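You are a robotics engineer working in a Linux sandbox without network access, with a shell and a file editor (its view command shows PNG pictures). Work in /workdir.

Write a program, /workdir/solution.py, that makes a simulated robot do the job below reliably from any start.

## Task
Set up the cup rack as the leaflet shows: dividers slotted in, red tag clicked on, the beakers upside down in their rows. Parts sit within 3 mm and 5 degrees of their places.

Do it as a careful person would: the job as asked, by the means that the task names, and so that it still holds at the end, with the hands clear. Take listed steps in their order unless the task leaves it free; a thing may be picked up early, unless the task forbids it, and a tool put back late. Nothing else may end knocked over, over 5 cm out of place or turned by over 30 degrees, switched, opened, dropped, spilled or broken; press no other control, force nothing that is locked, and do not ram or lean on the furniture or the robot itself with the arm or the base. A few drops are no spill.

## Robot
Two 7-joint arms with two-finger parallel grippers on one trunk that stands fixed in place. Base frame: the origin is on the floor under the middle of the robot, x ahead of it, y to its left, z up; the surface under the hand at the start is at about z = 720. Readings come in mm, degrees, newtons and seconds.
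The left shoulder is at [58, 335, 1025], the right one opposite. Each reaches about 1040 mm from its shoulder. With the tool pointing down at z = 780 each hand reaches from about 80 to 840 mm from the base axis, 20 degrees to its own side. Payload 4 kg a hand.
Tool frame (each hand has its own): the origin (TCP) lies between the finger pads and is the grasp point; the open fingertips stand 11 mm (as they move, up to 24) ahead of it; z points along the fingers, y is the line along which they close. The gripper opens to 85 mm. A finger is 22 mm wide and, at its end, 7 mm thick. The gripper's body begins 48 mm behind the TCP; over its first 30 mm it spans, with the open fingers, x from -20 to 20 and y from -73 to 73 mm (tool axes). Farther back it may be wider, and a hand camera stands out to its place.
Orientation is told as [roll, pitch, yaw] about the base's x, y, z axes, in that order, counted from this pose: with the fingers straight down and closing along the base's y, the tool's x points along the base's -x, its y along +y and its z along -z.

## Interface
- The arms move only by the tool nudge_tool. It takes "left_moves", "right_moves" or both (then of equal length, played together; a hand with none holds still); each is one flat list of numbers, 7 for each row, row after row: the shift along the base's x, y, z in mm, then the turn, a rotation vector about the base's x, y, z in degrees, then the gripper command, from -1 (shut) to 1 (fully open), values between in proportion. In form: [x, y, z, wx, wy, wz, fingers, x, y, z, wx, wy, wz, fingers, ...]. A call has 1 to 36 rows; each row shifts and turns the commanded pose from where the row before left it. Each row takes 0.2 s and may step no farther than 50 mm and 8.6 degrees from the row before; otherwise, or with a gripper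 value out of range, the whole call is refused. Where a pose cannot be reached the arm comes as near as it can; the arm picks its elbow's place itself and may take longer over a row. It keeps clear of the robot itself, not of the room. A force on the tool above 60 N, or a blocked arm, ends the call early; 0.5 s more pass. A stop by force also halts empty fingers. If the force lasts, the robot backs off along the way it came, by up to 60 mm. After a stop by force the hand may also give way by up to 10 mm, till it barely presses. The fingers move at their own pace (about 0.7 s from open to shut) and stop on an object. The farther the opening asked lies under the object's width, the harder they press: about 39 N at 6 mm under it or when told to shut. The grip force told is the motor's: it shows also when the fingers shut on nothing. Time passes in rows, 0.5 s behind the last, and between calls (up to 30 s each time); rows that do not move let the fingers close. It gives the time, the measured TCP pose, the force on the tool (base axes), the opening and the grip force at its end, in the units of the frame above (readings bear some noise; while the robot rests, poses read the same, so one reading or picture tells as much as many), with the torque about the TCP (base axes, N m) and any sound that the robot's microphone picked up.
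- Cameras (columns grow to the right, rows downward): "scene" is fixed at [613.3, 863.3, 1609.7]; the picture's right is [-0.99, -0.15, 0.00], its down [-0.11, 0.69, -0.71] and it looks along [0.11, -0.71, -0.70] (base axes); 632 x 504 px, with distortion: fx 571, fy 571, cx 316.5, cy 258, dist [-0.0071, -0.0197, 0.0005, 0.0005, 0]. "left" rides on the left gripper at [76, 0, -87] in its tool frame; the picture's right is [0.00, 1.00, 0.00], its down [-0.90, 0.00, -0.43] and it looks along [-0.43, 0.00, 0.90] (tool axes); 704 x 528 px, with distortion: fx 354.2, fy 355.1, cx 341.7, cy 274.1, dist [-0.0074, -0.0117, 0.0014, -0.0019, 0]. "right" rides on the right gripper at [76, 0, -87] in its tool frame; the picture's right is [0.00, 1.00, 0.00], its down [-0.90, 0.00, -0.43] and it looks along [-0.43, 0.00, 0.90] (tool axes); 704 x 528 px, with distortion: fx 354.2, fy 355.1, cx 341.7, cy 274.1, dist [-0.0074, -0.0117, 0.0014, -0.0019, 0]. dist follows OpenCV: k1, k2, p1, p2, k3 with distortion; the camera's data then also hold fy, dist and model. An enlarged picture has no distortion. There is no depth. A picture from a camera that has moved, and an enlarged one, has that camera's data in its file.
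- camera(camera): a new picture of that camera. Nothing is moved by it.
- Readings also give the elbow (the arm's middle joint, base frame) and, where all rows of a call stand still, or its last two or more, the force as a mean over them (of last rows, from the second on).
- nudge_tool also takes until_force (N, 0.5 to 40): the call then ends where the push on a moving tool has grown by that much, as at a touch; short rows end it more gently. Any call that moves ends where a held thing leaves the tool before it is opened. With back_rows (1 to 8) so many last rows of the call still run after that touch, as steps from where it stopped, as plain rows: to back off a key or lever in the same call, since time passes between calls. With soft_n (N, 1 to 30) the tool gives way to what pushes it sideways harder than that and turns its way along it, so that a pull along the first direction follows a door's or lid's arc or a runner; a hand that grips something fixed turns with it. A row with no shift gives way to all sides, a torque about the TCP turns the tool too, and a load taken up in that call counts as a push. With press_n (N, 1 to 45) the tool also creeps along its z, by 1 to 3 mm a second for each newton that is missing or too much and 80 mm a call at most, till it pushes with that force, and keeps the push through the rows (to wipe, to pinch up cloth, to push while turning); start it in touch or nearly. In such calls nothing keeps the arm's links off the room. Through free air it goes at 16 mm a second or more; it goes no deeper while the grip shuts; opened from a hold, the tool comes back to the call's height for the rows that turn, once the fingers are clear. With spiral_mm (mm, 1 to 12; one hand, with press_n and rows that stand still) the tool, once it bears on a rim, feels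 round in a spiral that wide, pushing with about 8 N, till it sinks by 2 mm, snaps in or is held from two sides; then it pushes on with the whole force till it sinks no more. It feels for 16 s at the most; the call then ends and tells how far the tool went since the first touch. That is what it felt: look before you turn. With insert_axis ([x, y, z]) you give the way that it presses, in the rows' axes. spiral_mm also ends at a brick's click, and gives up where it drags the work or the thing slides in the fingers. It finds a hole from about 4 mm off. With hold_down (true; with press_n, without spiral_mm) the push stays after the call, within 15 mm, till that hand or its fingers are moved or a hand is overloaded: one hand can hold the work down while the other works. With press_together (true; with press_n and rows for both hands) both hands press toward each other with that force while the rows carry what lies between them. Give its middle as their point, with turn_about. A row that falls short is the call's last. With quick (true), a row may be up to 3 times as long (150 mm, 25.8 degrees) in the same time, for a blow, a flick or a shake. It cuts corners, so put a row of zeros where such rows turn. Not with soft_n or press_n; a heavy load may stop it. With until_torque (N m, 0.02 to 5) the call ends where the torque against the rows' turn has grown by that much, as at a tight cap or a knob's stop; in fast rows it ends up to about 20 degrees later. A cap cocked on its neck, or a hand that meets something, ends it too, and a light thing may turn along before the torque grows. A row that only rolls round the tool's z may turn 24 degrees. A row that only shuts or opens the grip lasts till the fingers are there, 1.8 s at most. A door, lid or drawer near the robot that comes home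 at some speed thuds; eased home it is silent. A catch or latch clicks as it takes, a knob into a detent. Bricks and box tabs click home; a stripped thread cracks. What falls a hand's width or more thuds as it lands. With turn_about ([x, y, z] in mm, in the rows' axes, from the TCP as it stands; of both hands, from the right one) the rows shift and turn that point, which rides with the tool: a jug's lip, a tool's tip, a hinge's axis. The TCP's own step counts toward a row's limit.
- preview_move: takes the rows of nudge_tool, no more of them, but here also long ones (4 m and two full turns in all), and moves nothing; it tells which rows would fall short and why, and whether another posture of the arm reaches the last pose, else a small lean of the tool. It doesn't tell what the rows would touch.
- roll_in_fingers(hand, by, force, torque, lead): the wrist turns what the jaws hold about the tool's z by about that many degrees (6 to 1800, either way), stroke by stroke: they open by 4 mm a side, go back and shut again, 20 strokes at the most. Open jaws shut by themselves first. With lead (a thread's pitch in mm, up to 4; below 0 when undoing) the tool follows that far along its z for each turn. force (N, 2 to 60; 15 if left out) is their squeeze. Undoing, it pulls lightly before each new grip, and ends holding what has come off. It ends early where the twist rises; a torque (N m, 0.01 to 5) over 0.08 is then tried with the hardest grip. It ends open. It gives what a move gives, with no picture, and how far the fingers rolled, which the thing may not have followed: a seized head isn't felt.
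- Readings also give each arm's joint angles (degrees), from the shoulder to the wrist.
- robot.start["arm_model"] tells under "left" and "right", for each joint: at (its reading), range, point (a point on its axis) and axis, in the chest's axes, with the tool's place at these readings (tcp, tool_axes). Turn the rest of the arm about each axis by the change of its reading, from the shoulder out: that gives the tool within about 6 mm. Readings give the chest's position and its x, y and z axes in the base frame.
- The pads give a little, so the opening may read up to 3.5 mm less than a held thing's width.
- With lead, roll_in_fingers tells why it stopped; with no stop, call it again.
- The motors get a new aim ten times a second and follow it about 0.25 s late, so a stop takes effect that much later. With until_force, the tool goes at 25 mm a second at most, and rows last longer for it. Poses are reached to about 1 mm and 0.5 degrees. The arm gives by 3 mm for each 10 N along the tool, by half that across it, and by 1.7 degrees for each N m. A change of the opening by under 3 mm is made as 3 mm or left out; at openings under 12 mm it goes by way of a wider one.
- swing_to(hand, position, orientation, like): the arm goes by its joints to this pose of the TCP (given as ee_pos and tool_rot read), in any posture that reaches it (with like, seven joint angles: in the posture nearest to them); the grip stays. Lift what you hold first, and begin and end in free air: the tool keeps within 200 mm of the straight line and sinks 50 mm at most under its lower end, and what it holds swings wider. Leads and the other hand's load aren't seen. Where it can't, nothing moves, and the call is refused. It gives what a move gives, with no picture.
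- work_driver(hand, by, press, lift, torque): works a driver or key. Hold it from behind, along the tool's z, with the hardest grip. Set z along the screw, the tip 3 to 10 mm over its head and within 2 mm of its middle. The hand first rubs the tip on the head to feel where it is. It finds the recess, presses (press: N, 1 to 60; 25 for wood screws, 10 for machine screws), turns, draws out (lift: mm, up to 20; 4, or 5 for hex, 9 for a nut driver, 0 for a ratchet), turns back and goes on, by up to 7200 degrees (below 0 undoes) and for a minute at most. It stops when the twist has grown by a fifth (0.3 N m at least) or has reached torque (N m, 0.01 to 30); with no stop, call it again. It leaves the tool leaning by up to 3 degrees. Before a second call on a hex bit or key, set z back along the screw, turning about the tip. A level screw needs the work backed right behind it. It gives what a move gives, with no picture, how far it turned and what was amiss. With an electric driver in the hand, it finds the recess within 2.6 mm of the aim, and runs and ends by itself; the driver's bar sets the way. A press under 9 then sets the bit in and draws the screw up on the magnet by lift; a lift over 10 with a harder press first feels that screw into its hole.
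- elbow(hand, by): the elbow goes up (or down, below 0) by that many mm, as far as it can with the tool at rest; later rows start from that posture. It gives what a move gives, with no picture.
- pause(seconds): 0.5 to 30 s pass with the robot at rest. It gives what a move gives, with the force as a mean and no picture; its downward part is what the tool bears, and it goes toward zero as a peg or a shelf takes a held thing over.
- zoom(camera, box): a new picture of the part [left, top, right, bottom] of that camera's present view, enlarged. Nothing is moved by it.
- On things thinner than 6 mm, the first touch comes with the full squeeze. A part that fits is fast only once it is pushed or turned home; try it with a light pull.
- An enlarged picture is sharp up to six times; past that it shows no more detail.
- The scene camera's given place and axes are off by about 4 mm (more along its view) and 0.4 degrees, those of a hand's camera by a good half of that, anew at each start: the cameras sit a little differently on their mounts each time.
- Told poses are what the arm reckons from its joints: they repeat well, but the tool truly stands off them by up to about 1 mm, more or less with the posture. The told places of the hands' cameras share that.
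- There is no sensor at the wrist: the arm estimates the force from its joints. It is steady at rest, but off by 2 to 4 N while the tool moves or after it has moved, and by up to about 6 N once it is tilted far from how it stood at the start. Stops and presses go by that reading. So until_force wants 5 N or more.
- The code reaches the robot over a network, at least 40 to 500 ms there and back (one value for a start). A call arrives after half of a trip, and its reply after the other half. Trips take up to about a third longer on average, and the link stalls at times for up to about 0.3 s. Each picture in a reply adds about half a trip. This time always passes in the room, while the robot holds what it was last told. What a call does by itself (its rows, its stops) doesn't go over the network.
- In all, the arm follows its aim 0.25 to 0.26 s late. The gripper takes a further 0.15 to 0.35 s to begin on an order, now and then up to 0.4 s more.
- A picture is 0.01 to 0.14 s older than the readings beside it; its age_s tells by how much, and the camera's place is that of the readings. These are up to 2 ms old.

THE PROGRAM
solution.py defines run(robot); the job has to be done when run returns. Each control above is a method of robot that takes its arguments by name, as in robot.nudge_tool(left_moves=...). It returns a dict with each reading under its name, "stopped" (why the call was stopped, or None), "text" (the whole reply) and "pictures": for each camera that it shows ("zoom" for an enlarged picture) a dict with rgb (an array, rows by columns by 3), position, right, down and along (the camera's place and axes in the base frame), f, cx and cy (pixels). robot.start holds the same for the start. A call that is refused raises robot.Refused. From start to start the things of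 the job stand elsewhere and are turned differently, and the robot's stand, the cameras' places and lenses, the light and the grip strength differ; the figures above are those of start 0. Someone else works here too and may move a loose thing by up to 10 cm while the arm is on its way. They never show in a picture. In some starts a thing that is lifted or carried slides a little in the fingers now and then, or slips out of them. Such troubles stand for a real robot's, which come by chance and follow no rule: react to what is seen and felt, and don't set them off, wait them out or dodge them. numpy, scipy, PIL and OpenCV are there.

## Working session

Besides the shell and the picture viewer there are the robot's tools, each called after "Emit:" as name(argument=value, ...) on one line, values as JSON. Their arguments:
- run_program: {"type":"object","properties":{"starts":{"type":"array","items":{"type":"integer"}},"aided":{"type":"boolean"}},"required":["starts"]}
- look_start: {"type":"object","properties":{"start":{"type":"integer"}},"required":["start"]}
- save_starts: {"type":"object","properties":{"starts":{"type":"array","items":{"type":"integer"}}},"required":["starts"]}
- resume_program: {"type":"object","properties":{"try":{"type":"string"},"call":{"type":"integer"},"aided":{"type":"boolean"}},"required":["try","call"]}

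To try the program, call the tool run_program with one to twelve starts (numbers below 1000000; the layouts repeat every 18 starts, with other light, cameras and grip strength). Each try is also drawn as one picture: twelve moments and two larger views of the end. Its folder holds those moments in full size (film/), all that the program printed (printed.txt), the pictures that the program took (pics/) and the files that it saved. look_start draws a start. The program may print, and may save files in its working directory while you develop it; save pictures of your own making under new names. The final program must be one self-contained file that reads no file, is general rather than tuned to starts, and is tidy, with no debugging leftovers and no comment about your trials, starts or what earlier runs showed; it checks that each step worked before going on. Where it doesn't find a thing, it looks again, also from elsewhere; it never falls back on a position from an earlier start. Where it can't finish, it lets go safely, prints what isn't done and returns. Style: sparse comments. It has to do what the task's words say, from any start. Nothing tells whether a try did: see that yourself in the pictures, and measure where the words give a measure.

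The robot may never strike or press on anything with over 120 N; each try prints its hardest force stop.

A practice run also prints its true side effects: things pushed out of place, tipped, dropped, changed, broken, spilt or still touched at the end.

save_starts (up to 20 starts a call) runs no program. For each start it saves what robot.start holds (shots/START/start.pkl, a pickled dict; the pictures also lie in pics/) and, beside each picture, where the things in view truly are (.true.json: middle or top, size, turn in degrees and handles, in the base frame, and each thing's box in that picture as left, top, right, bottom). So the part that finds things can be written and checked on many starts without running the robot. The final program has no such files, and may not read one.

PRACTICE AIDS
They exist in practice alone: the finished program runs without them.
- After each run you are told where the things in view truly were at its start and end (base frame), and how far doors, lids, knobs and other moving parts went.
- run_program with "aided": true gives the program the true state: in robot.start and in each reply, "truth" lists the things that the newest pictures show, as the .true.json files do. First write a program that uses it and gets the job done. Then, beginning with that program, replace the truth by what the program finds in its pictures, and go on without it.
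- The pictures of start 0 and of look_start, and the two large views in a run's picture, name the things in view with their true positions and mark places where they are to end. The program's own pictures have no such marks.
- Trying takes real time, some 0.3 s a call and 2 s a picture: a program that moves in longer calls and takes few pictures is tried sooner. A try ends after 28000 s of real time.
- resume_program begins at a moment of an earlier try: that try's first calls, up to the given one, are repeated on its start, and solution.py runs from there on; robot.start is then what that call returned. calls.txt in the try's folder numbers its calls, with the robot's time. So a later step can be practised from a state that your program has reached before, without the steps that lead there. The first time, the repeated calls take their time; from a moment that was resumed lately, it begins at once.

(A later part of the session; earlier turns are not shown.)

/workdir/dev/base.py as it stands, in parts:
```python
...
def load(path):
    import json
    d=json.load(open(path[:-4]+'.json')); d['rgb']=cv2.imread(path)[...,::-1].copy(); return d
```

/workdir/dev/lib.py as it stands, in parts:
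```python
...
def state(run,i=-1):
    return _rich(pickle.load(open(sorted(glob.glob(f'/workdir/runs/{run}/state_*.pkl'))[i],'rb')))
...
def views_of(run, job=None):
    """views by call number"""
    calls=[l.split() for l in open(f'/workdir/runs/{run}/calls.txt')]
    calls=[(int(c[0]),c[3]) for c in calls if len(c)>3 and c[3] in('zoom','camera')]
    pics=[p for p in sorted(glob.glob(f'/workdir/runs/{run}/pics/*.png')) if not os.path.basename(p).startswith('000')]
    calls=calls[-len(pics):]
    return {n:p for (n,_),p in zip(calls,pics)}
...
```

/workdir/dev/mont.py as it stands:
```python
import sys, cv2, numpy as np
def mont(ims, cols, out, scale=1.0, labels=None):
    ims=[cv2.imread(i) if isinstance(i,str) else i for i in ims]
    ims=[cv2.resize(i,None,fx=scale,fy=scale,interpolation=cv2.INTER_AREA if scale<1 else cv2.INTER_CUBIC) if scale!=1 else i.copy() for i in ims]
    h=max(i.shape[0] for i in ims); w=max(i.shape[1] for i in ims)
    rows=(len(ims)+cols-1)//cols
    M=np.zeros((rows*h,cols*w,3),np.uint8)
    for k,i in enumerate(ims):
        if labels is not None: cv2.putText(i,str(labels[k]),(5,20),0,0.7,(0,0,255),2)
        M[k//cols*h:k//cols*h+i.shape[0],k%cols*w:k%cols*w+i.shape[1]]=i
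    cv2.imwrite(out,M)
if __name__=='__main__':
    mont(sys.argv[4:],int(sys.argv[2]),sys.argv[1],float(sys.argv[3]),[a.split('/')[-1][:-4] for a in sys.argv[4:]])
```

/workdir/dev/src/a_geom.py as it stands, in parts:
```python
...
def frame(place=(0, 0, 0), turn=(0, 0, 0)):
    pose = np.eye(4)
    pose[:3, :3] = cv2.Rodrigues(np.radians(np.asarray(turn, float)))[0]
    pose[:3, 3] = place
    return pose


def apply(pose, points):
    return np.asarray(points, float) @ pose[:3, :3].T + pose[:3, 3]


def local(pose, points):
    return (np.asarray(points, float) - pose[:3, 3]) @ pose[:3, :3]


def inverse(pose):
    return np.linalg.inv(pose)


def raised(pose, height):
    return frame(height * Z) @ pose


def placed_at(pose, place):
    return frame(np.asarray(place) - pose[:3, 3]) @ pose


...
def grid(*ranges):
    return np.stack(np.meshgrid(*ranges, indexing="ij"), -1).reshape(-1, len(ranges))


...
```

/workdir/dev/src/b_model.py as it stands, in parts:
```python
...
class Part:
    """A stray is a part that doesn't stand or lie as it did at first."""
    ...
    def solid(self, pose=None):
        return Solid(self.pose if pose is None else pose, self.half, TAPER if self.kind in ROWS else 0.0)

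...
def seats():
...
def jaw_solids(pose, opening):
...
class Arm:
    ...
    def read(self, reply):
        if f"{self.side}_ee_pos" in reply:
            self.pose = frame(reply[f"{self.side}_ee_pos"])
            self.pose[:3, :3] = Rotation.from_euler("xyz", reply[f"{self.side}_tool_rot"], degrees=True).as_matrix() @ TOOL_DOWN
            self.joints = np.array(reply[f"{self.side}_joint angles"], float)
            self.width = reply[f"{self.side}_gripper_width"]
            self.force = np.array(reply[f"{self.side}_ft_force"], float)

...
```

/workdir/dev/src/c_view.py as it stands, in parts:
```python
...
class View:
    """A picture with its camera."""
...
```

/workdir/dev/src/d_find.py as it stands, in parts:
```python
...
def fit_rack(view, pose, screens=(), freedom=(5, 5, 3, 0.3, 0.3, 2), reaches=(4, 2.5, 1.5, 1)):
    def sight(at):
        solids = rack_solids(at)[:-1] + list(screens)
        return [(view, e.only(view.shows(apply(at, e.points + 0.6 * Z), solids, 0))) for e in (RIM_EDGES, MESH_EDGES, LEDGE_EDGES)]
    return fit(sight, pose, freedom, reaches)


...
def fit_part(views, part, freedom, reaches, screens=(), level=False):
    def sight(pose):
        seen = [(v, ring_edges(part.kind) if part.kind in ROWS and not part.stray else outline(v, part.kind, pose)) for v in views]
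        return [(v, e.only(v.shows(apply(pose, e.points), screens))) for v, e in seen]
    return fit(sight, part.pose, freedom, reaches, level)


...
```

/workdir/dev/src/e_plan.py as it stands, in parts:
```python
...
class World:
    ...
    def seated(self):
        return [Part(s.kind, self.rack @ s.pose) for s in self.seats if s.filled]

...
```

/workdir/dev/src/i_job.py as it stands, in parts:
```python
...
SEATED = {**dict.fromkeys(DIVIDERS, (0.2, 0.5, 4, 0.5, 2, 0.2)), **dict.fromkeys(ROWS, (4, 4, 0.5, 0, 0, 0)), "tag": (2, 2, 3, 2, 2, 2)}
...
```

View /tmp/m.png

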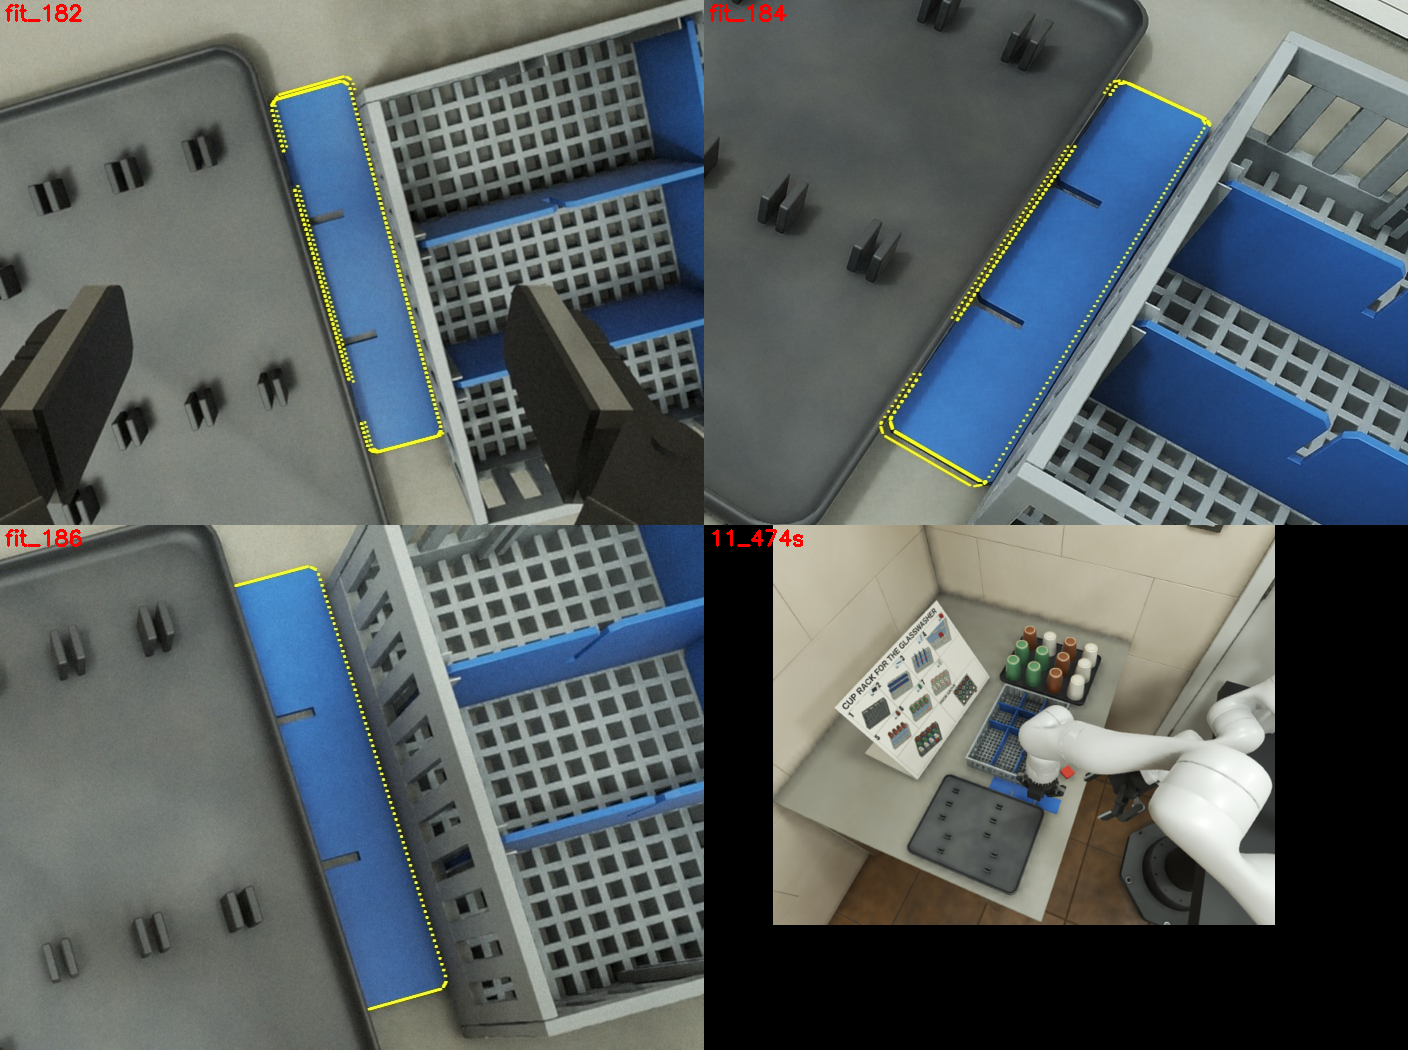

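```bash
cd /workdir && cat > /tmp/t.py <<'EOF'
exec(open('/workdir/dev/lib.py').read())
log=lambda *a:None
run='022_start31'
j=state(run); V=views_of(run); w=j.world
for n in sorted(V):
    if n<200: continue
    v=View(load(V[n]))
    r,sh=fit_rack(v,w.rack,[p.solid() for p in w.seated()])
    if sh<0.5: continue
    out=[]
    for s in (w.seats[7],w.seats[10]):
        p,share=fit_part([v],Part(s.kind,r@s.pose),SEATED[s.kind],(6,4,2))
        out.append(f"{local(r@s.pose,p[:3,3])[:2]} {share:.2f}")
    print(n,f'{sh:.2f}',out)
EOF
python3 /tmp/t.py; sed -n '/seated brown beaker 4/,/seated green beaker 3/p' runs/022_start31/log.txt | sed 's/ q \[.*\]//' | cut -c1-230
```

```text
204 0.84 ['[-7.8 -2. ] 0.92', '[-3.6  0.9] 0.39']
206 0.65 ['[0. 0.] 0.00', '[0. 0.] 0.00']
212 0.74 ['[-4.5 -1.5] 0.98', '[-0.5  2.7] 0.35']
221 0.74 ['[-4.5 -1.3] 0.99', '[5.3 4.6] 0.21']
229 0.64 ['[-4.1 -1.1] 0.96', '[0. 0.] 0.00']
256 0.53 ['[0. 0.] 0.00', '[0. 0.] 0.00']
271 0.51 ['[ 1.  -0.9] 0.42', '[-6.1 -2.5] 1.00']
273 0.52 ['[0. 0.] 0.00', '[0. 0.] 0.00']
279 0.76 ['[-4.6 -0.9] 0.97', '[-0.6 -2.2] 0.95']
288 0.71 ['[-4.6 -0.8] 0.96', '[-0.8 -2.2] 0.99']
305 0.76 ['[-5.3 -1.1] 0.94', '[0. 0.] 0.00']
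314 0.60 ['[-4.  -0.7] 0.97', '[-0.2 -2.3] 0.98']
322 0.69 ['[-4.  -0.6] 1.00', '[-0.2 -2.1] 1.00']
324 0.89 ['[0. 0.] 0.00', '[0. 0.] 0.00']
330 0.58 ['[-3.9 -0.8] 0.89', '[-0.4 -2.3] 0.98']
370 0.76 ['[-4.3 -1. ] 0.94', '[-0.4 -2.6] 0.86']
371 0.63 ['[-1.7 -0.2] 0.20', '[-7.4 -2.7] 1.00']
372 0.54 ['[-4.7 -1.3] 0.96', '[-0.8 -2.9] 1.00']
seated brown beaker 4 [0.12, -0.29, 0.22] ypr [120.0, 0.0, -0.0] share 0.98
CHECKPOINT 237
  #238 460.9 move right 4 rows to [ 752.9 -243.1  846.9] off [ 0.9 -0.2  1.4] 0.35 w 56.8 F [ 1.  -0.9 -0.4]   
take green right cost 2.1 [757.28, -241.93, 762.95] ypr [0.0, 0.0, 0.0] -> [757.84, -241.63, 762.44] ypr [0.0, -0.0, 0.0] share 0.97 hold [-4.38, -1.17, 37.36] ypr [15.0, -12.0, 180.0] 47
  #240 463.3 move right 1 rows to [ 753.5 -242.8  829.8] off [ 0.5 -1.7  0.7] 0.35 w 56.8 F [ 2.1 -1.6  0.2]   
  #241 465.3 move right 6 rows to [ 753.5 -242.8  799.8] off [ 0.6 -0.9  0.4] 0.35 w 56.8 F [ 1.9 -1.5  0.2] {'until_force': 8}  
  #242 467.4 move right 1 rows to [ 753.5 -242.8  799.8] off [ 0.6 -0.3  1.7] 0.63 w 45.2 F [0.9 0.3 1.7]   
  gripped at 467.4
  #243 468.9 move right 3 rows to [ 753.5 -242.8  814.8] off [ 0.  -1.8  0.7] 0.44 w 45.2 F [ 1.2 -1.1 -2.5] {'until_force': 25}  
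  #244 473.5 move right 18 rows to [681.   97.  890.3] off [ 1.  -1.   0.3] 0.44 w 45.2 F [ 1.7 -1.1 -1.3]   
  rack [686.36, -3.6, 717.95] ypr [-88.44, -0.1, 0.37] share 0.95
  held [0.56, -1.53, 0.37] ypr [-0.0, 0.0, 0.0] share 0.94 views 1
  #246 475.6 move right 3 rows to [679.3  97.8 853.4] off [ 1.5 -0.6 -0.1] 0.38 w 45.2 F [ 1.5 -1.8  0.4]   
  #247 478.4 move right 10 rows to [679.3  97.8 807.4] off [ 1.  -0.4  0.5] 0.38 w 45.2 F [ 0.8 -1.5  0.8] {'until_force': 8}  
  #248 479.5 move right 1 rows to [678.6  98.1 807.4] off [ 1.7 -0.8  0.4] 0.38 w 45.2 F [ 0.8 -1.5  1. ]   
  #249 480.7 move right 2 rows to [678.6  98.1 798.4] off [ 0.3 -0.4  4.9] 0.17 w 45.2 F [-0.9 -3.3  6.5] {'until_force': 7}  
  #250 481.8 move right 1 rows to [678.6  98.1 801.8] off [ 0.6 -0.5  1.6] 0.35 w 45.2 F [-0.7 -2.   4.1]   
  #251 483.4 move right 1 rows to [678.6  98.1 801.8] off [ 0.7 -0.7  0.5] 0.44 w 56.4 F [ 0.7 -2.1  1.3]   
  #252 484.9 move right 3 rows to [678.6  98.  831.8] off [ 1.5 -1.5  0.7] 0.38 w 56.4 F [ 1.1 -0.5 -1.3]   
  #253 486.1 move right 1 rows to [678.6  98.  847.2] off [ 0.8 -0.5  0.5] 0.38 w 56.4 F [ 0.9 -1.3  1.5]   
  rack [686.3, -3.46, 718.03] ypr [-88.39, 0.01, 0.34] share 0.87
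seated green beaker 1 [-0.58, -1.58, 0.61] ypr [120.0, 0.0, -0.0] share 0.98
CHECKPOINT 254
  #255 490.1 move right 10 rows to [ 760.4 -315.2  846.9] off [ 1.3 -0.6  0.8] 0.50 w 56.4 F [ 1.1 -1.5 -0.4]   
take green right cost 2.2 [764.91, -315.24, 763.17] ypr [-0.0, 0.0, -0.0] -> [765.49, -315.11, 762.54] ypr [0.0, -0.0, 0.0] share 0.97 hold [-4.54, 0.0, 37.36] ypr [0.0, -12.0, 180.0] 47
  #257 491.9 move right 1 rows to [ 760.9 -315.1  829.9] off [ 1.2 -0.1  1.4] 0.38 w 56.4 F [ 1.5 -2.7  0.3]   
  #258 493.9 move right 6 rows to [ 760.9 -315.1  799.9] off [ 1.4 -0.6  0.1] 0.47 w 56.4 F [ 1.1 -2.4  1.1] {'until_force': 8}  
  #259 496.0 move right 1 rows to [ 760.9 -315.1  799.9] off [ 0.7 -0.8  1. ] 0.47 w 46.1 F [ 1.8 -1.8  0.6]   
  gripped at 496.0
  #260 497.6 move right 3 rows to [ 760.9 -315.1  814.9] off [ 1.2 -0.3  1.4] 0.45 w 46.1 F [ 0.9 -2.8 -2.4] {'until_force': 25}  
  #261 502.5 move right 20 rows to [681.7  27.7 890.3] off [ 1.3 -1.   0.9] 0.16 w 46.1 F [ 1.3 -2.1 -0.7]   
  rack [686.23, -3.38, 717.61] ypr [-88.5, -0.12, -0.03] share 0.93
  held [-1.25, -1.61, -0.4] ypr [0.0, 0.0, -0.0] share 0.94 views 1
  #263 504.6 move right 3 rows to [682.9  29.9 853.3] off [ 1.3 -0.8  0.3] 0.28 w 46.1 F [ 0.8 -2.7  0.2]   
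  #264 507.4 move right 10 rows to [682.9  29.9 807.3] off [ 0.8 -1.   0.8] 0.28 w 46.1 F [ 1.1 -1.2  1.1] {'until_force': 8}  
  #265 508.4 move right 1 rows to [682.4  30.7 807.3] off [ 0.5 -0.8  1. ] 0.28 w 46.1 F [ 1.8 -1.3  1.1]   
  #266 509.7 move right 2 rows to [682.4  30.7 798.3] off [ 1.  -0.7  4.4] 0.18 w 46.1 F [-1.2 -2.8  6.4] {'until_force': 7}  
  #267 510.8 move right 1 rows to [682.4  30.7 801.2] off [ 1.1 -0.7  1.5] 0.18 w 46.1 F [ 0.6 -2.   2.7]   
  #268 512.2 move right 1 rows to [682.4  30.7 801.2] off [ 1.2 -0.6  0.7] 0.18 w 56.8 F [ 0.9 -1.6  1.7]   
  #269 513.6 move right 3 rows to [682.4  30.7 831.2] off [ 1.4 -1.5  1.5] 0.18 w 56.8 F [ 1.4 -2.2 -1.8]   
  #270 514.8 move right 1 rows to [682.4  30.7 847. ] off [ 1.2 -1.6  0.7] 0.18 w 56.8 F [ 1.8 -1.  -0.2]   
  rack [686.41, -3.44, 717.9] ypr [-88.48, -0.11, -0.12] share 0.84
seated green beaker 2 [-0.13, -0.14, 0.64] ypr [135.0, 0.0, -0.0] share 0.99
CHECKPOINT 271
  #272 518.4 move right 7 rows to [ 821.3 -234.4  847.7] off [ 0.9 -2.1  1.1] 0.21 w 56.8 F [ 1.5 -2.3 -0.9]   
take green right cost 2.5 [829.48, -234.42, 762.78] ypr [0.0, 0.0, -0.0] -> [830.6, -234.1, 762.58] ypr [0.0, 0.0, -0.0] share 0.95 hold [-8.18, 0.0, 36.24] ypr [0.0, -22.0, 180.0] 47
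  #274 520.1 move right 1 rows to [ 822.4 -234.1  828.8] off [ 0.9 -1.4  1.5] 0.21 w 56.8 F [ 1.  -1.8 -1.3]   
  #275 522.2 move right 6 rows to [ 822.4 -234.1  798.8] off [ 0.9 -1.2  0.4] 0.27 w 56.8 F [ 2.1 -2.2  1.3] {'until_force': 8}  
  #276 523.6 move right 1 rows to [ 822.4 -234.1  798.8] off [ 0.9 -0.1  1.8] 0.39 w 46.1 F [ 1.9 -1.4  1.8]   
  gripped at 523.6
  #277 525.1 move right 3 rows to [ 822.4 -234.1  813.8] off [ 0.5 -1.   1.3] 0.27 w 46.1 F [ 2.  -2.7 -2.4] {'until_force': 25}  
  #278 528.8 move right 14 rows to [680.5 -42.  889.3] off [ 1.1 -1.   1.4] 0.06 w 46.1 F [ 2.  -1.5 -2. ]   
  rack [686.23, -3.34, 717.54] ypr [-88.52, -0.08, -0.02] share 0.92
  held [-1.05, -1.88, -0.56] ypr [0.0, 0.0, 0.0] share 0.98 views 1
  #280 530.9 move right 3 rows to [680.9 -39.5 853.2] off [ 0.5 -1.1  1. ] 0.43 w 46.1 F [ 1.9 -2.5 -0.8]   
  #281 533.7 move right 10 rows to [680.9 -39.5 807.2] off [ 0.4 -1.3  0.9] 0.43 w 46.1 F [ 1.3 -1.6 -0.5] {'until_force': 8}  
  #282 534.8 move right 1 rows to [680.6 -38.5 807.2] off [ 0.8 -1.9  0.8] 0.49 w 46.1 F [ 1.2 -1.9 -1. ]   
  #283 536.0 move right 2 rows to [680.6 -38.5 798.2] off [ 0.8 -1.1  4.5] 0.37 w 46.1 F [-1.3 -2.8  4.9] {'until_force': 7}  
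  #284 537.0 move right 1 rows to [680.6 -38.5 801.2] off [ 0.8 -1.1  1.5] 0.35 w 46.1 F [ 0.6 -2.   1. ]   
  #285 538.5 move right 1 rows to [680.6 -38.5 801.2] off [ 0.8 -1.1  1.6] 0.35 w 56.8 F [ 0.6 -2.2  1. ]   
  #286 539.9 move right 3 rows to [680.6 -38.6 831.2] off [ 0.4 -1.8  1. ] 0.35 w 56.8 F [ 2.2 -2.1 -2.5]   
  #287 541.0 move right 1 rows to [680.6 -38.6 848. ] off [ 0.7 -1.5  1.2] 0.43 w 56.8 F [ 2.7 -2.4 -1. ]   
  rack [686.28, -3.61, 717.88] ypr [-88.52, -0.04, -0.14] share 0.81
seated green beaker 3 [-1.51, -0.85, 0.67] ypr [120.0, 0.0, 0.0] share 0.97
```

```bash
cd /workdir && sed -n '/seated red/,/seated brown beaker 2/p' runs/022_start31/log.txt | sed 's/ q \[.*\]//' | cut -c1-200; python3 dev/mont.py /tmp/m.png 2 1.2 runs/022_start31/fit_{195,204}.jpg
```

```text
seated red tag [0.08, -0.54, 1.4] ypr [179.73, 0.42, -0.07] share 1.00
CHECKPOINT 153
  #154 311.8 move right 16 rows to [ 833.7 -381.3  847.6] off [-1.9 -1.2 -1.2] 0.17 w 58.4 F [ 2.5 -2.4 -0.6]   
take brown right cost 3.9 [845.31, -381.28, 761.45] ypr [0.0, 0.0, -0.0] -> [845.93, -381.56, 762.34] ypr [0.0, 0.0, 0.0] share 0.98 hold [-11.57, 0.0, 34.52] ypr [0.0, -32.0, 180.0] 47
  #156 313.4 move right 1 rows to [ 834.4 -381.6  826.9] off [-1.3 -1.   1. ] 0.40 w 58.4 F [ 1.7 -2.6 -0.4]   
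  #157 315.5 move right 6 rows to [ 834.4 -381.6  796.9] off [-1.5 -1.6 -0.9] 0.26 w 58.4 F [ 1.6 -1.7  0.7] {'until_force': 8}  
  #158 317.4 move right 1 rows to [ 834.4 -381.6  796.9] off [-1.5 -2.  -0.5] 0.32 w 46.1 F [ 0.8 -0.4  1.2]   
  gripped at 317.4
  #159 318.9 move right 3 rows to [ 834.4 -381.6  811.9] off [-1.7 -1.6 -1.4] 0.26 w 46.1 F [ 0.8 -2.2 -4.1] {'until_force': 25}  
  #160 324.6 move right 24 rows to [745.4  94.1 887.5] off [-1.9 -1.6 -1.9] 0.08 w 46.1 F [ 2.5 -2.9 -1.5]   
  rack [686.21, -3.35, 718.91] ypr [-88.84, -0.03, -0.18] share 0.83
  held [0.03, -3.62, 0.59] ypr [-0.0, 0.0, 0.0] share 0.98 views 1
  #162 326.7 move right 3 rows to [743.2  93.2 849.2] off [-1.1 -0.7 -0.8] 0.09 w 46.1 F [ 2.4 -1.9  0.3]   
  #163 329.6 move right 10 rows to [743.2  93.2 803.2] off [-1.1 -0.9 -1.5] 0.17 w 46.1 F [ 2.7 -1.8  0.4] {'until_force': 8}  
  #164 330.6 move right 1 rows to [744.   94.  803.2] off [-1.5 -1.  -0.8] 0.17 w 46.1 F [ 2.7 -2.1 -0.6]   
  #165 332.1 move right 2 rows to [744.   94.  794.2] off [-1.4 -0.6  4.3] 0.06 w 46.1 F [ 2.3 -2.5  1. ] {'until_force': 7} stopped in row 2 (right hand): the force on the tool changed by as much as 
  #166 333.7 move right 1 rows to [742.6  93.4 798.5] off [-0.2 -0.1 -0.2] 0.00 w 57.3 F [ 2.7 -2.1  1.2]   
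  #167 335.1 move right 3 rows to [742.6  93.3 828.5] off [-0.7 -0.9 -0.7] 0.10 w 57.3 F [ 1.9 -1.5 -1.1]   
  #168 336.3 move right 1 rows to [742.6  93.3 847.7] off [-0.1 -0.3 -0.6] 0.14 w 57.3 F [ 1.9 -2.1  0.2]   
  rack [686.35, -3.33, 718.6] ypr [-88.52, -0.1, -0.24] share 0.80
seated brown beaker 1 [-0.63, -1.79, 0.45] ypr [135.0, -0.0, 0.0] share 0.98
  #170 342.2 move right 14 rows to [ 506.  -412.9  980. ] off [ 0.2 -0.7 -0.7] 0.31 w 57.3 F [ 0.6 -0.9 -1.3]   
  #171 347.2 move left 21 rows to [746.8 103.8 847.1] off [2.2 0.2 2. ] 0.61 w 58.0 F [ 0.9  0.8 -1. ]   
take brown left cost 4.0 [751.02, 102.58, 763.59] ypr [46.48, 0.24, 0.1] -> [750.31, 105.22, 766.45] ypr [46.48, 0.24, 0.1] share 1.00 hold [-2.27, 3.93, 37.36] ypr [-60.0, -12.0, 180.0] 47
  #173 348.8 move left 1 rows to [746.1 106.4 833.8] off [1.8 0.4 2.2] 0.47 w 58.0 F [-0.3 -0.1 -0.1]   
  #174 351.0 move left 6 rows to [746.  106.4 803.8] off [1.5 0.1 2. ] 0.53 w 58.0 F [ 1.   0.3 -0.3] {'until_force': 8}  
  #175 353.1 move left 1 rows to [746.  106.4 803.8] off [ 1.4 -0.5  2.9] 0.35 w 45.6 F [-1.  -1.4  0.8]   
  gripped at 353.1
  #176 354.9 move left 1 rows to [746.  106.4 808. ] off [2.1 0.3 3. ] 0.16 w 45.6 F [ 1.4 -0.3 -2.4] {'until_force': 25}  
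  #177 356.0 move left 1 rows to [746.  106.4 808. ] off [-0.3  0.  -1. ] 0.16 w 45.6 F [ 0.6  0.3 -2.7] {'until_force': 25}  
  #178 357.2 move left 2 rows to [748.6 103.1 807.5] off [-0.4 -0.  -0.1] 0.16 w 45.6 F [-0.2  1.2 -2.1]   
  rack [685.72, 0.13, 719.75] ypr [-88.64, 0.0, -0.01] share 0.74
  held [0.8, 0.39, 0.06] ypr [-0.0, 0.0, 0.0] share 1.00 views 1
  #180 358.9 move left 1 rows to [748.9 105.  807.5] off [-0.1  0.9 -0.7] 0.19 w 45.6 F [ 0.6  1.  -2.1]   
  #181 360.1 move left 1 rows to [749.  104.3 807.5] off [-0.  -0.5 -0.7] 0.25 w 45.6 F [ 0.7  0.9 -2.1]   
  #182 361.3 move left 2 rows to [749.  104.3 801.9] off [ 0.3 -0.3  4.5] 0.25 w 45.6 F [-0.2  0.8  3.3] {'until_force': 7}  
  #183 362.4 move left 1 rows to [749.  104.3 804.9] off [ 0.2 -0.1  1.5] 0.30 w 45.6 F [1.8 0.3 0.6]   
  #184 363.8 move left 1 rows to [749.  104.3 804.9] off [ 0.1  0.2 -0.6] 0.28 w 56.4 F [ 0.7  0.6 -1.1]   
  #185 365.4 move left 3 rows to [749.  104.4 834.9] off [-0.6 -0.3  0.2] 0.36 w 56.4 F [ 0.7  0.6 -1.6]   
  #186 366.4 move left 1 rows to [749.  104.4 847.2] off [-0.4 -0.3 -0.4] 0.40 w 56.4 F [ 1.1  0.1 -1.4]   
  rack [685.94, 0.11, 719.43] ypr [-88.61, -0.09, 0.07] share 0.86
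seated brown beaker 1 [1.39, -0.06, 0.96] ypr [135.0, 0.0, 0.0] share 1.00
CHECKPOINT 187
  #188 372.4 move left 12 rows to [510.2 335.3 980. ] off [ 0.5 -1.4 -0.5] 0.35 w 56.4 F [0.4 0.5 0.2]   
  #189 375.6 move right 8 rows to [ 676.8 -249.5  847.7] off [ 0.5 -2.2  0.4] 0.22 w 57.3 F [ 2.  -1.1 -1.3]   
take brown right cost 4.2 [685.03, -249.5, 763.6] ypr [-0.0, 0.0, 0.0] -> [685.23, -249.36, 762.69] ypr [0.0, 0.0, 0.0] share 0.97 hold [-8.18, 0.0, 36.24] ypr [0.0, -22.0, 180.0] 47
  #191 377.9 move right 1 rows to [ 677.  -249.4  828.9] off [ 0.7 -0.7 -0.1] 0.22 w 57.3 F [ 1.5 -2.5  0.5]   
  #192 380.0 move right 6 rows to [ 677.  -249.4  798.9] off [ 0.5 -1.6  0.4] 0.22 w 57.3 F [ 1.5 -2.3  0.6] {'until_force': 8}  
  #193 382.2 move right 1 rows to [ 677.  -249.4  798.9] off [ 0.4 -2.1  0.4] 0.30 w 46.1 F [ 1.5 -3.2  1.6]   
  gripped at 382.2
  #194 384.4 move right 3 rows to [ 677.  -249.4  813.9] off [ 0.4 -1.2  0.2] 0.28 w 46.1 F [ 1.3 -1.4 -2.5] {'until_force': 25}  
  #195 388.4 move right 14 rows to [747.   32.1 859.2] off [-0.2 -0.9  0.5] 0.33 w 46.1 F [ 2.6 -2.7 -2. ]   
  rack [686.55, 0.53, 721.45] ypr [-88.52, -0.12, 0.39] share 0.69
  held [-0.37, -4.18, -0.48] ypr [0.0, 0.0, 0.0] share 0.97 views 1
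  #197 390.3 move right 2 rows to [746.6  34.8 855.9] off [-0.1 -1.2 -0.9] 0.38 w 46.1 F [ 1.1 -1.8 -0.6]   
  #198 393.2 move right 10 rows to [746.6  34.8 809.9] off [-0.2 -1.   0.2] 0.38 w 46.1 F [ 1.9 -1.5  0.1] {'until_force': 8}  
  #199 394.2 move right 1 rows to [746.8  35.6 809.9] off [-0.4 -1.8 -0.2] 0.38 w 46.1 F [ 1.9 -1.5 -0.1]   
  #200 395.5 move right 2 rows to [746.8  35.6 800.9] off [-0.2 -1.7  0.4] 0.33 w 46.1 F [ 2.5 -2.2  0.2] {'until_force': 7}  
  #201 396.9 move right 1 rows to [746.8  35.6 800.9] off [-0.2 -1.7  0.3] 0.37 w 57.3 F [ 2.6 -2.5  0.7]   
  #202 398.4 move right 3 rows to [746.6  35.8 830.9] off [-0.6 -1.3  0.1] 0.37 w 57.3 F [ 2.3 -2.3 -1.4]   
  #203 399.6 move right 1 rows to [746.6  35.8 848.2] off [-0.1 -1.4 -0.1] 0.37 w 57.3 F [ 1.1 -3.6 -0.7]   
  rack [686.87, 1.0, 720.63] ypr [-88.55, -0.36, 0.72] share 0.68
seated brown beaker 2 [0.09, -0.46, -0.6] ypr [120.0, -0.0, -0.0] share 0.95[ WARN:0@0.007] global loadsave.cpp:275 findDecoder imread_('runs/022_start31/fit_195.jpg'): can't open/read file: check file path/integrity
Traceback (most recent call last):
  File "/workdir/dev/mont.py", line 13, in <module>
    mont(sys.argv[4:],int(sys.argv[2]),sys.argv[1],float(sys.argv[3]),[a.split('/')[-1][:-4] for a in sys.argv[4:]])
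    ~~~~^^^^^^^^^^^^^^^^^^^^^^^^^^^^^^^^^^^^^^^^^^^^^^^^^^^^^^^^^^^^^^^^^^^^^^^^^^^^^^^^^^^^^^^^^^^^^^^^^^^^^^^^^^^^
  File "/workdir/dev/mont.py", line 4, in mont
    ims=[cv2.resize(i,None,fx=scale,fy=scale,interpolation=cv2.INTER_AREA if scale<1 else cv2.INTER_CUBIC) if scale!=1 else i.copy() for i in ims]
         ~~~~~~~~~~^^^^^^^^^^^^^^^^^^^^^^^^^^^^^^^^^^^^^^^^^^^^^^^^^^^^^^^^^^^^^^^^^^^^^^^^^^^^^^^^^^^^^^^
cv2.error: OpenCV(4.12.0) /io/opencv/modules/imgproc/src/resize.cpp:4208: error: (-215:Assertion failed) !ssize.empty() in function 'resize'
```

View /tmp/m.png

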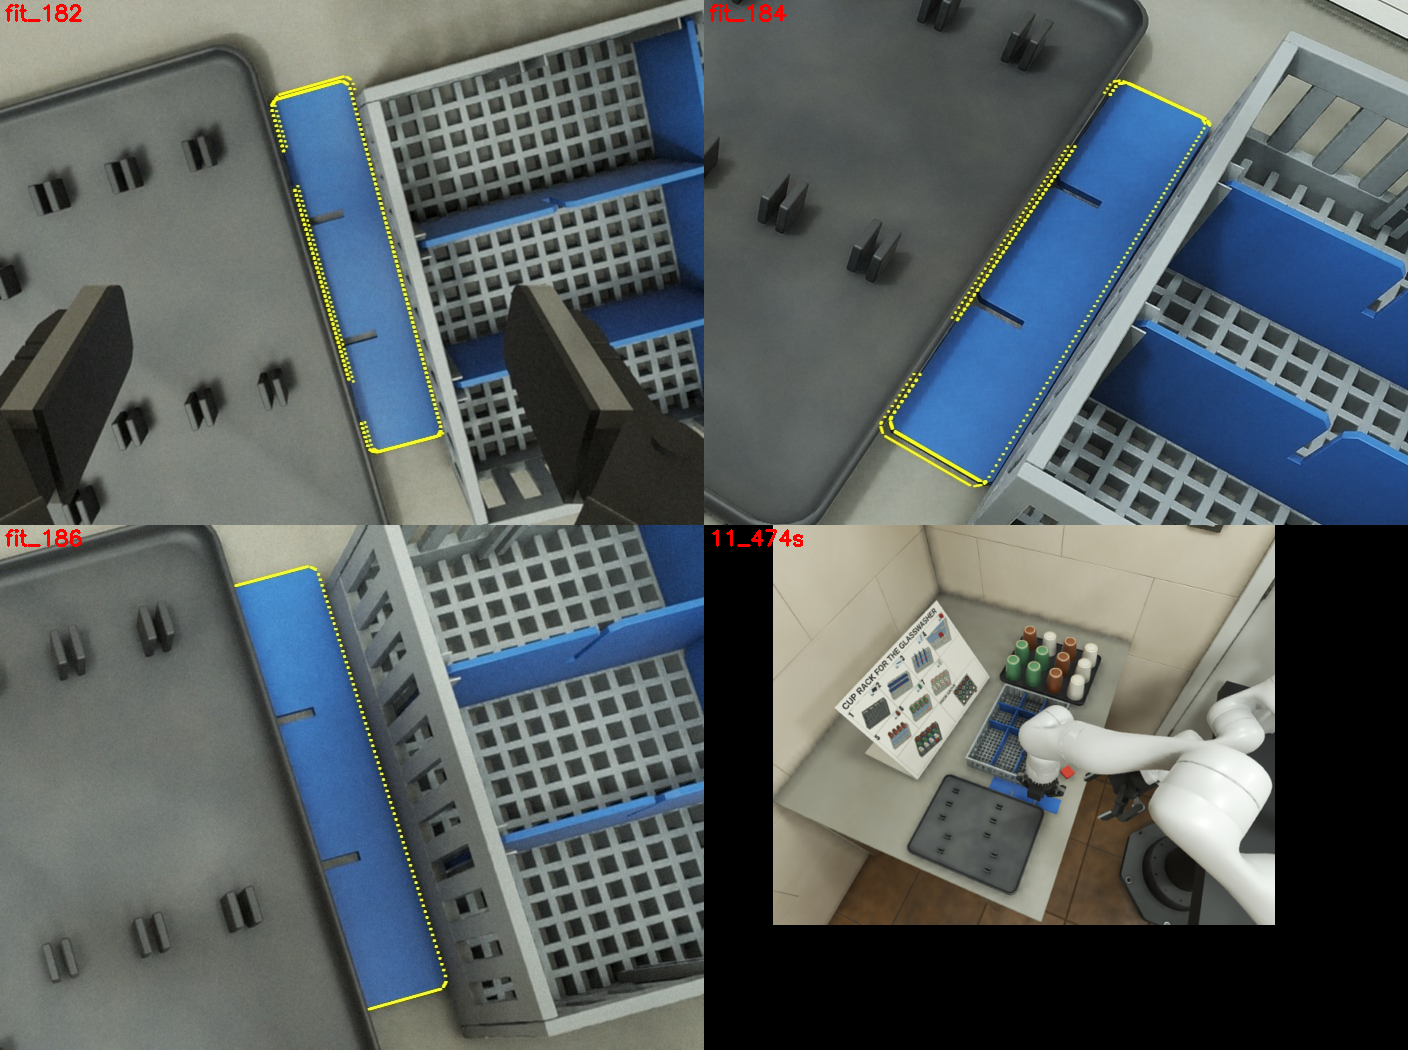

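```bash
cd /workdir && cat > /tmp/t.py <<'EOF'
exec(open('/workdir/dev/lib.py').read())
log=lambda *a:None
run='022_start31'
V=views_of(run)
sts=sorted(glob.glob(f'runs/{run}/state_*.pkl'))
def st(n):
    i=max(k for k,s in enumerate(sts) if int(s[-7:-4])<=n); return state(run,i)
for n in (196,204,212,221,161,169,262,270):
    j=st(n); w=j.world; arm=j.arms[1]
    pic=load(V[n]); v=View(pic)
    tool=np.eye(4); 
    # tool pose from the camera pose
    lens=frame(arm.lens.eye); lens[:3,:3]=arm.lens.axes
    cam=frame(v.eye); cam[:3,:3]=v.axes
    tool=cam@inverse(lens)
    v=View(pic,tool[:3,:3]@arm.camera_error,jaw_solids(tool,50))
    seat=[s for s in w.seats if not s.filled][0]
    scr=[p.solid() for p in w.seated()]+[Part(seat.kind,raised(w.rack@seat.pose,0)).solid(),Part(seat.kind,placed_at(np.eye(4),apply(tool,(0,0,38)))).solid()]
    base=frame((686.3,-3.4,718),-88.5*Z)
    t=time.time(); res=[]
    for d in grid((-6,-3,0,3,6),(-6,-3,0,3,6),[0]):
        r,sh=fit_rack(v,base@frame(d),scr)
        res.append((*local(base,r[:3,3]).round(1),round(sh,2)))
    print(n,f'{(time.time()-t)/25:.2f}s')
    res=np.array(res)
    print('  ',' '.join(f'{x:.0f},{y:.0f}:{s:.2f}' for x,y,z,s in res))
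EOF
python3 /tmp/t.py;  python3 dev/mont.py /tmp/m.png 2 1.2 runs/022_start31/fit_{196,204}.jpg
```

```text
196 0.03s
   -6,-8:0.22 -6,0:0.59 -6,0:0.59 -6,0:0.59 -6,9:0.24 0,-8:0.52 0,0:0.93 0,0:0.94 0,0:0.94 0,9:0.46 0,-8:0.53 0,0:0.93 0,0:0.92 0,0:0.93 0,9:0.46 0,-8:0.51 0,0:0.92 0,0:0.93 0,0:0.92 0,9:0.47 4,-8:0.18 4,0:0.61 5,0:0.60 5,0:0.61 5,9:0.23
204 0.03s
   -6,-9:0.26 -5,0:0.63 -5,0:0.63 -6,0:0.57 -5,9:0.25 -0,-9:0.59 0,0:0.91 0,0:0.91 0,0:0.92 0,9:0.41 -0,-9:0.58 0,0:0.92 0,0:0.92 0,0:0.92 0,9:0.41 -0,-9:0.57 0,0:0.91 0,0:0.91 0,0:0.92 0,9:0.41 6,-9:0.22 6,0:0.57 6,0:0.60 6,0:0.56 6,8:0.22
212 0.03s
   -8,-9:0.31 -6,0:0.52 -6,0:0.52 -6,0:0.52 -8,10:0.20 -0,-9:0.52 -0,-0:0.89 -0,-0:0.89 -0,-0:0.89 -0,9:0.40 -0,-9:0.52 -0,-0:0.88 -0,-0:0.89 -0,-0:0.88 -0,9:0.40 -0,-9:0.51 -0,-0:0.88 -0,-0:0.89 -0,-0:0.89 -0,9:0.40 8,-9:0.30 7,0:0.60 7,0:0.60 7,0:0.60 8,10:0.16
221 0.03s
   -5,-8:0.23 -4,0:0.63 -4,1:0.68 -5,0:0.57 -11,10:0.23 -0,-8:0.39 0,0:0.77 0,0:0.77 0,0:0.77 0,11:0.36 -0,-8:0.37 0,0:0.77 0,0:0.77 0,0:0.77 0,10:0.30 -0,-8:0.39 0,0:0.77 0,0:0.77 0,0:0.77 0,10:0.30 6,-8:0.25 8,0:0.66 8,0:0.65 6,0:0.59 8,10:0.21
161 0.02s
   -6,-6:0.18 -6,-3:0.10 -6,0:0.21 -6,0:0.22 -6,5:0.10 -0,-5:0.26 -0,0:0.80 -0,0:0.79 -0,0:0.81 -0,6:0.31 -0,-5:0.26 -0,0:0.78 -0,0:0.82 -0,0:0.85 -0,6:0.30 -0,-5:0.26 -0,0:0.74 -0,0:0.80 -0,0:0.83 4,5:0.16 6,-7:0.18 6,0:0.28 6,0:0.22 6,0:0.18 5,5:0.17
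169 0.03s
   -7,-6:0.04 -7,-0:0.16 -8,0:0.34 -6,-0:0.15 -6,6:0.05 -1,-6:0.15 -0,0:0.54 -0,-0:0.54 -0,-0:0.62 -0,5:0.18 -1,-5:0.16 -0,-0:0.60 -0,0:0.63 -0,0:0.66 0,6:0.14 3,-6:0.11 -0,-0:0.61 0,-0:0.63 0,0:0.68 3,5:0.16 6,-9:0.22 8,-0:0.48 9,0:0.50 8,0:0.44 5,6:0.04
262 0.03s
   -8,-8:0.17 -8,-0:0.51 -8,-0:0.51 -8,-0:0.51 -8,8:0.19 -0,-6:0.40 -0,-0:0.92 -0,-0:0.92 -0,-0:0.92 1,8:0.36 -0,-6:0.39 -0,-0:0.92 -0,-0:0.92 -0,-0:0.92 1,8:0.38 -0,-6:0.38 -0,-0:0.92 -0,-0:0.92 -0,-0:0.92 1,8:0.36 7,-8:0.08 6,-0:0.62 6,-0:0.62 6,-0:0.62 6,9:0.19Traceback (most recent call last):
  File "/tmp/t.py", line 10, in <module>
    pic=load(V[n]); v=View(pic)
             ~^^^
KeyError: 270
```

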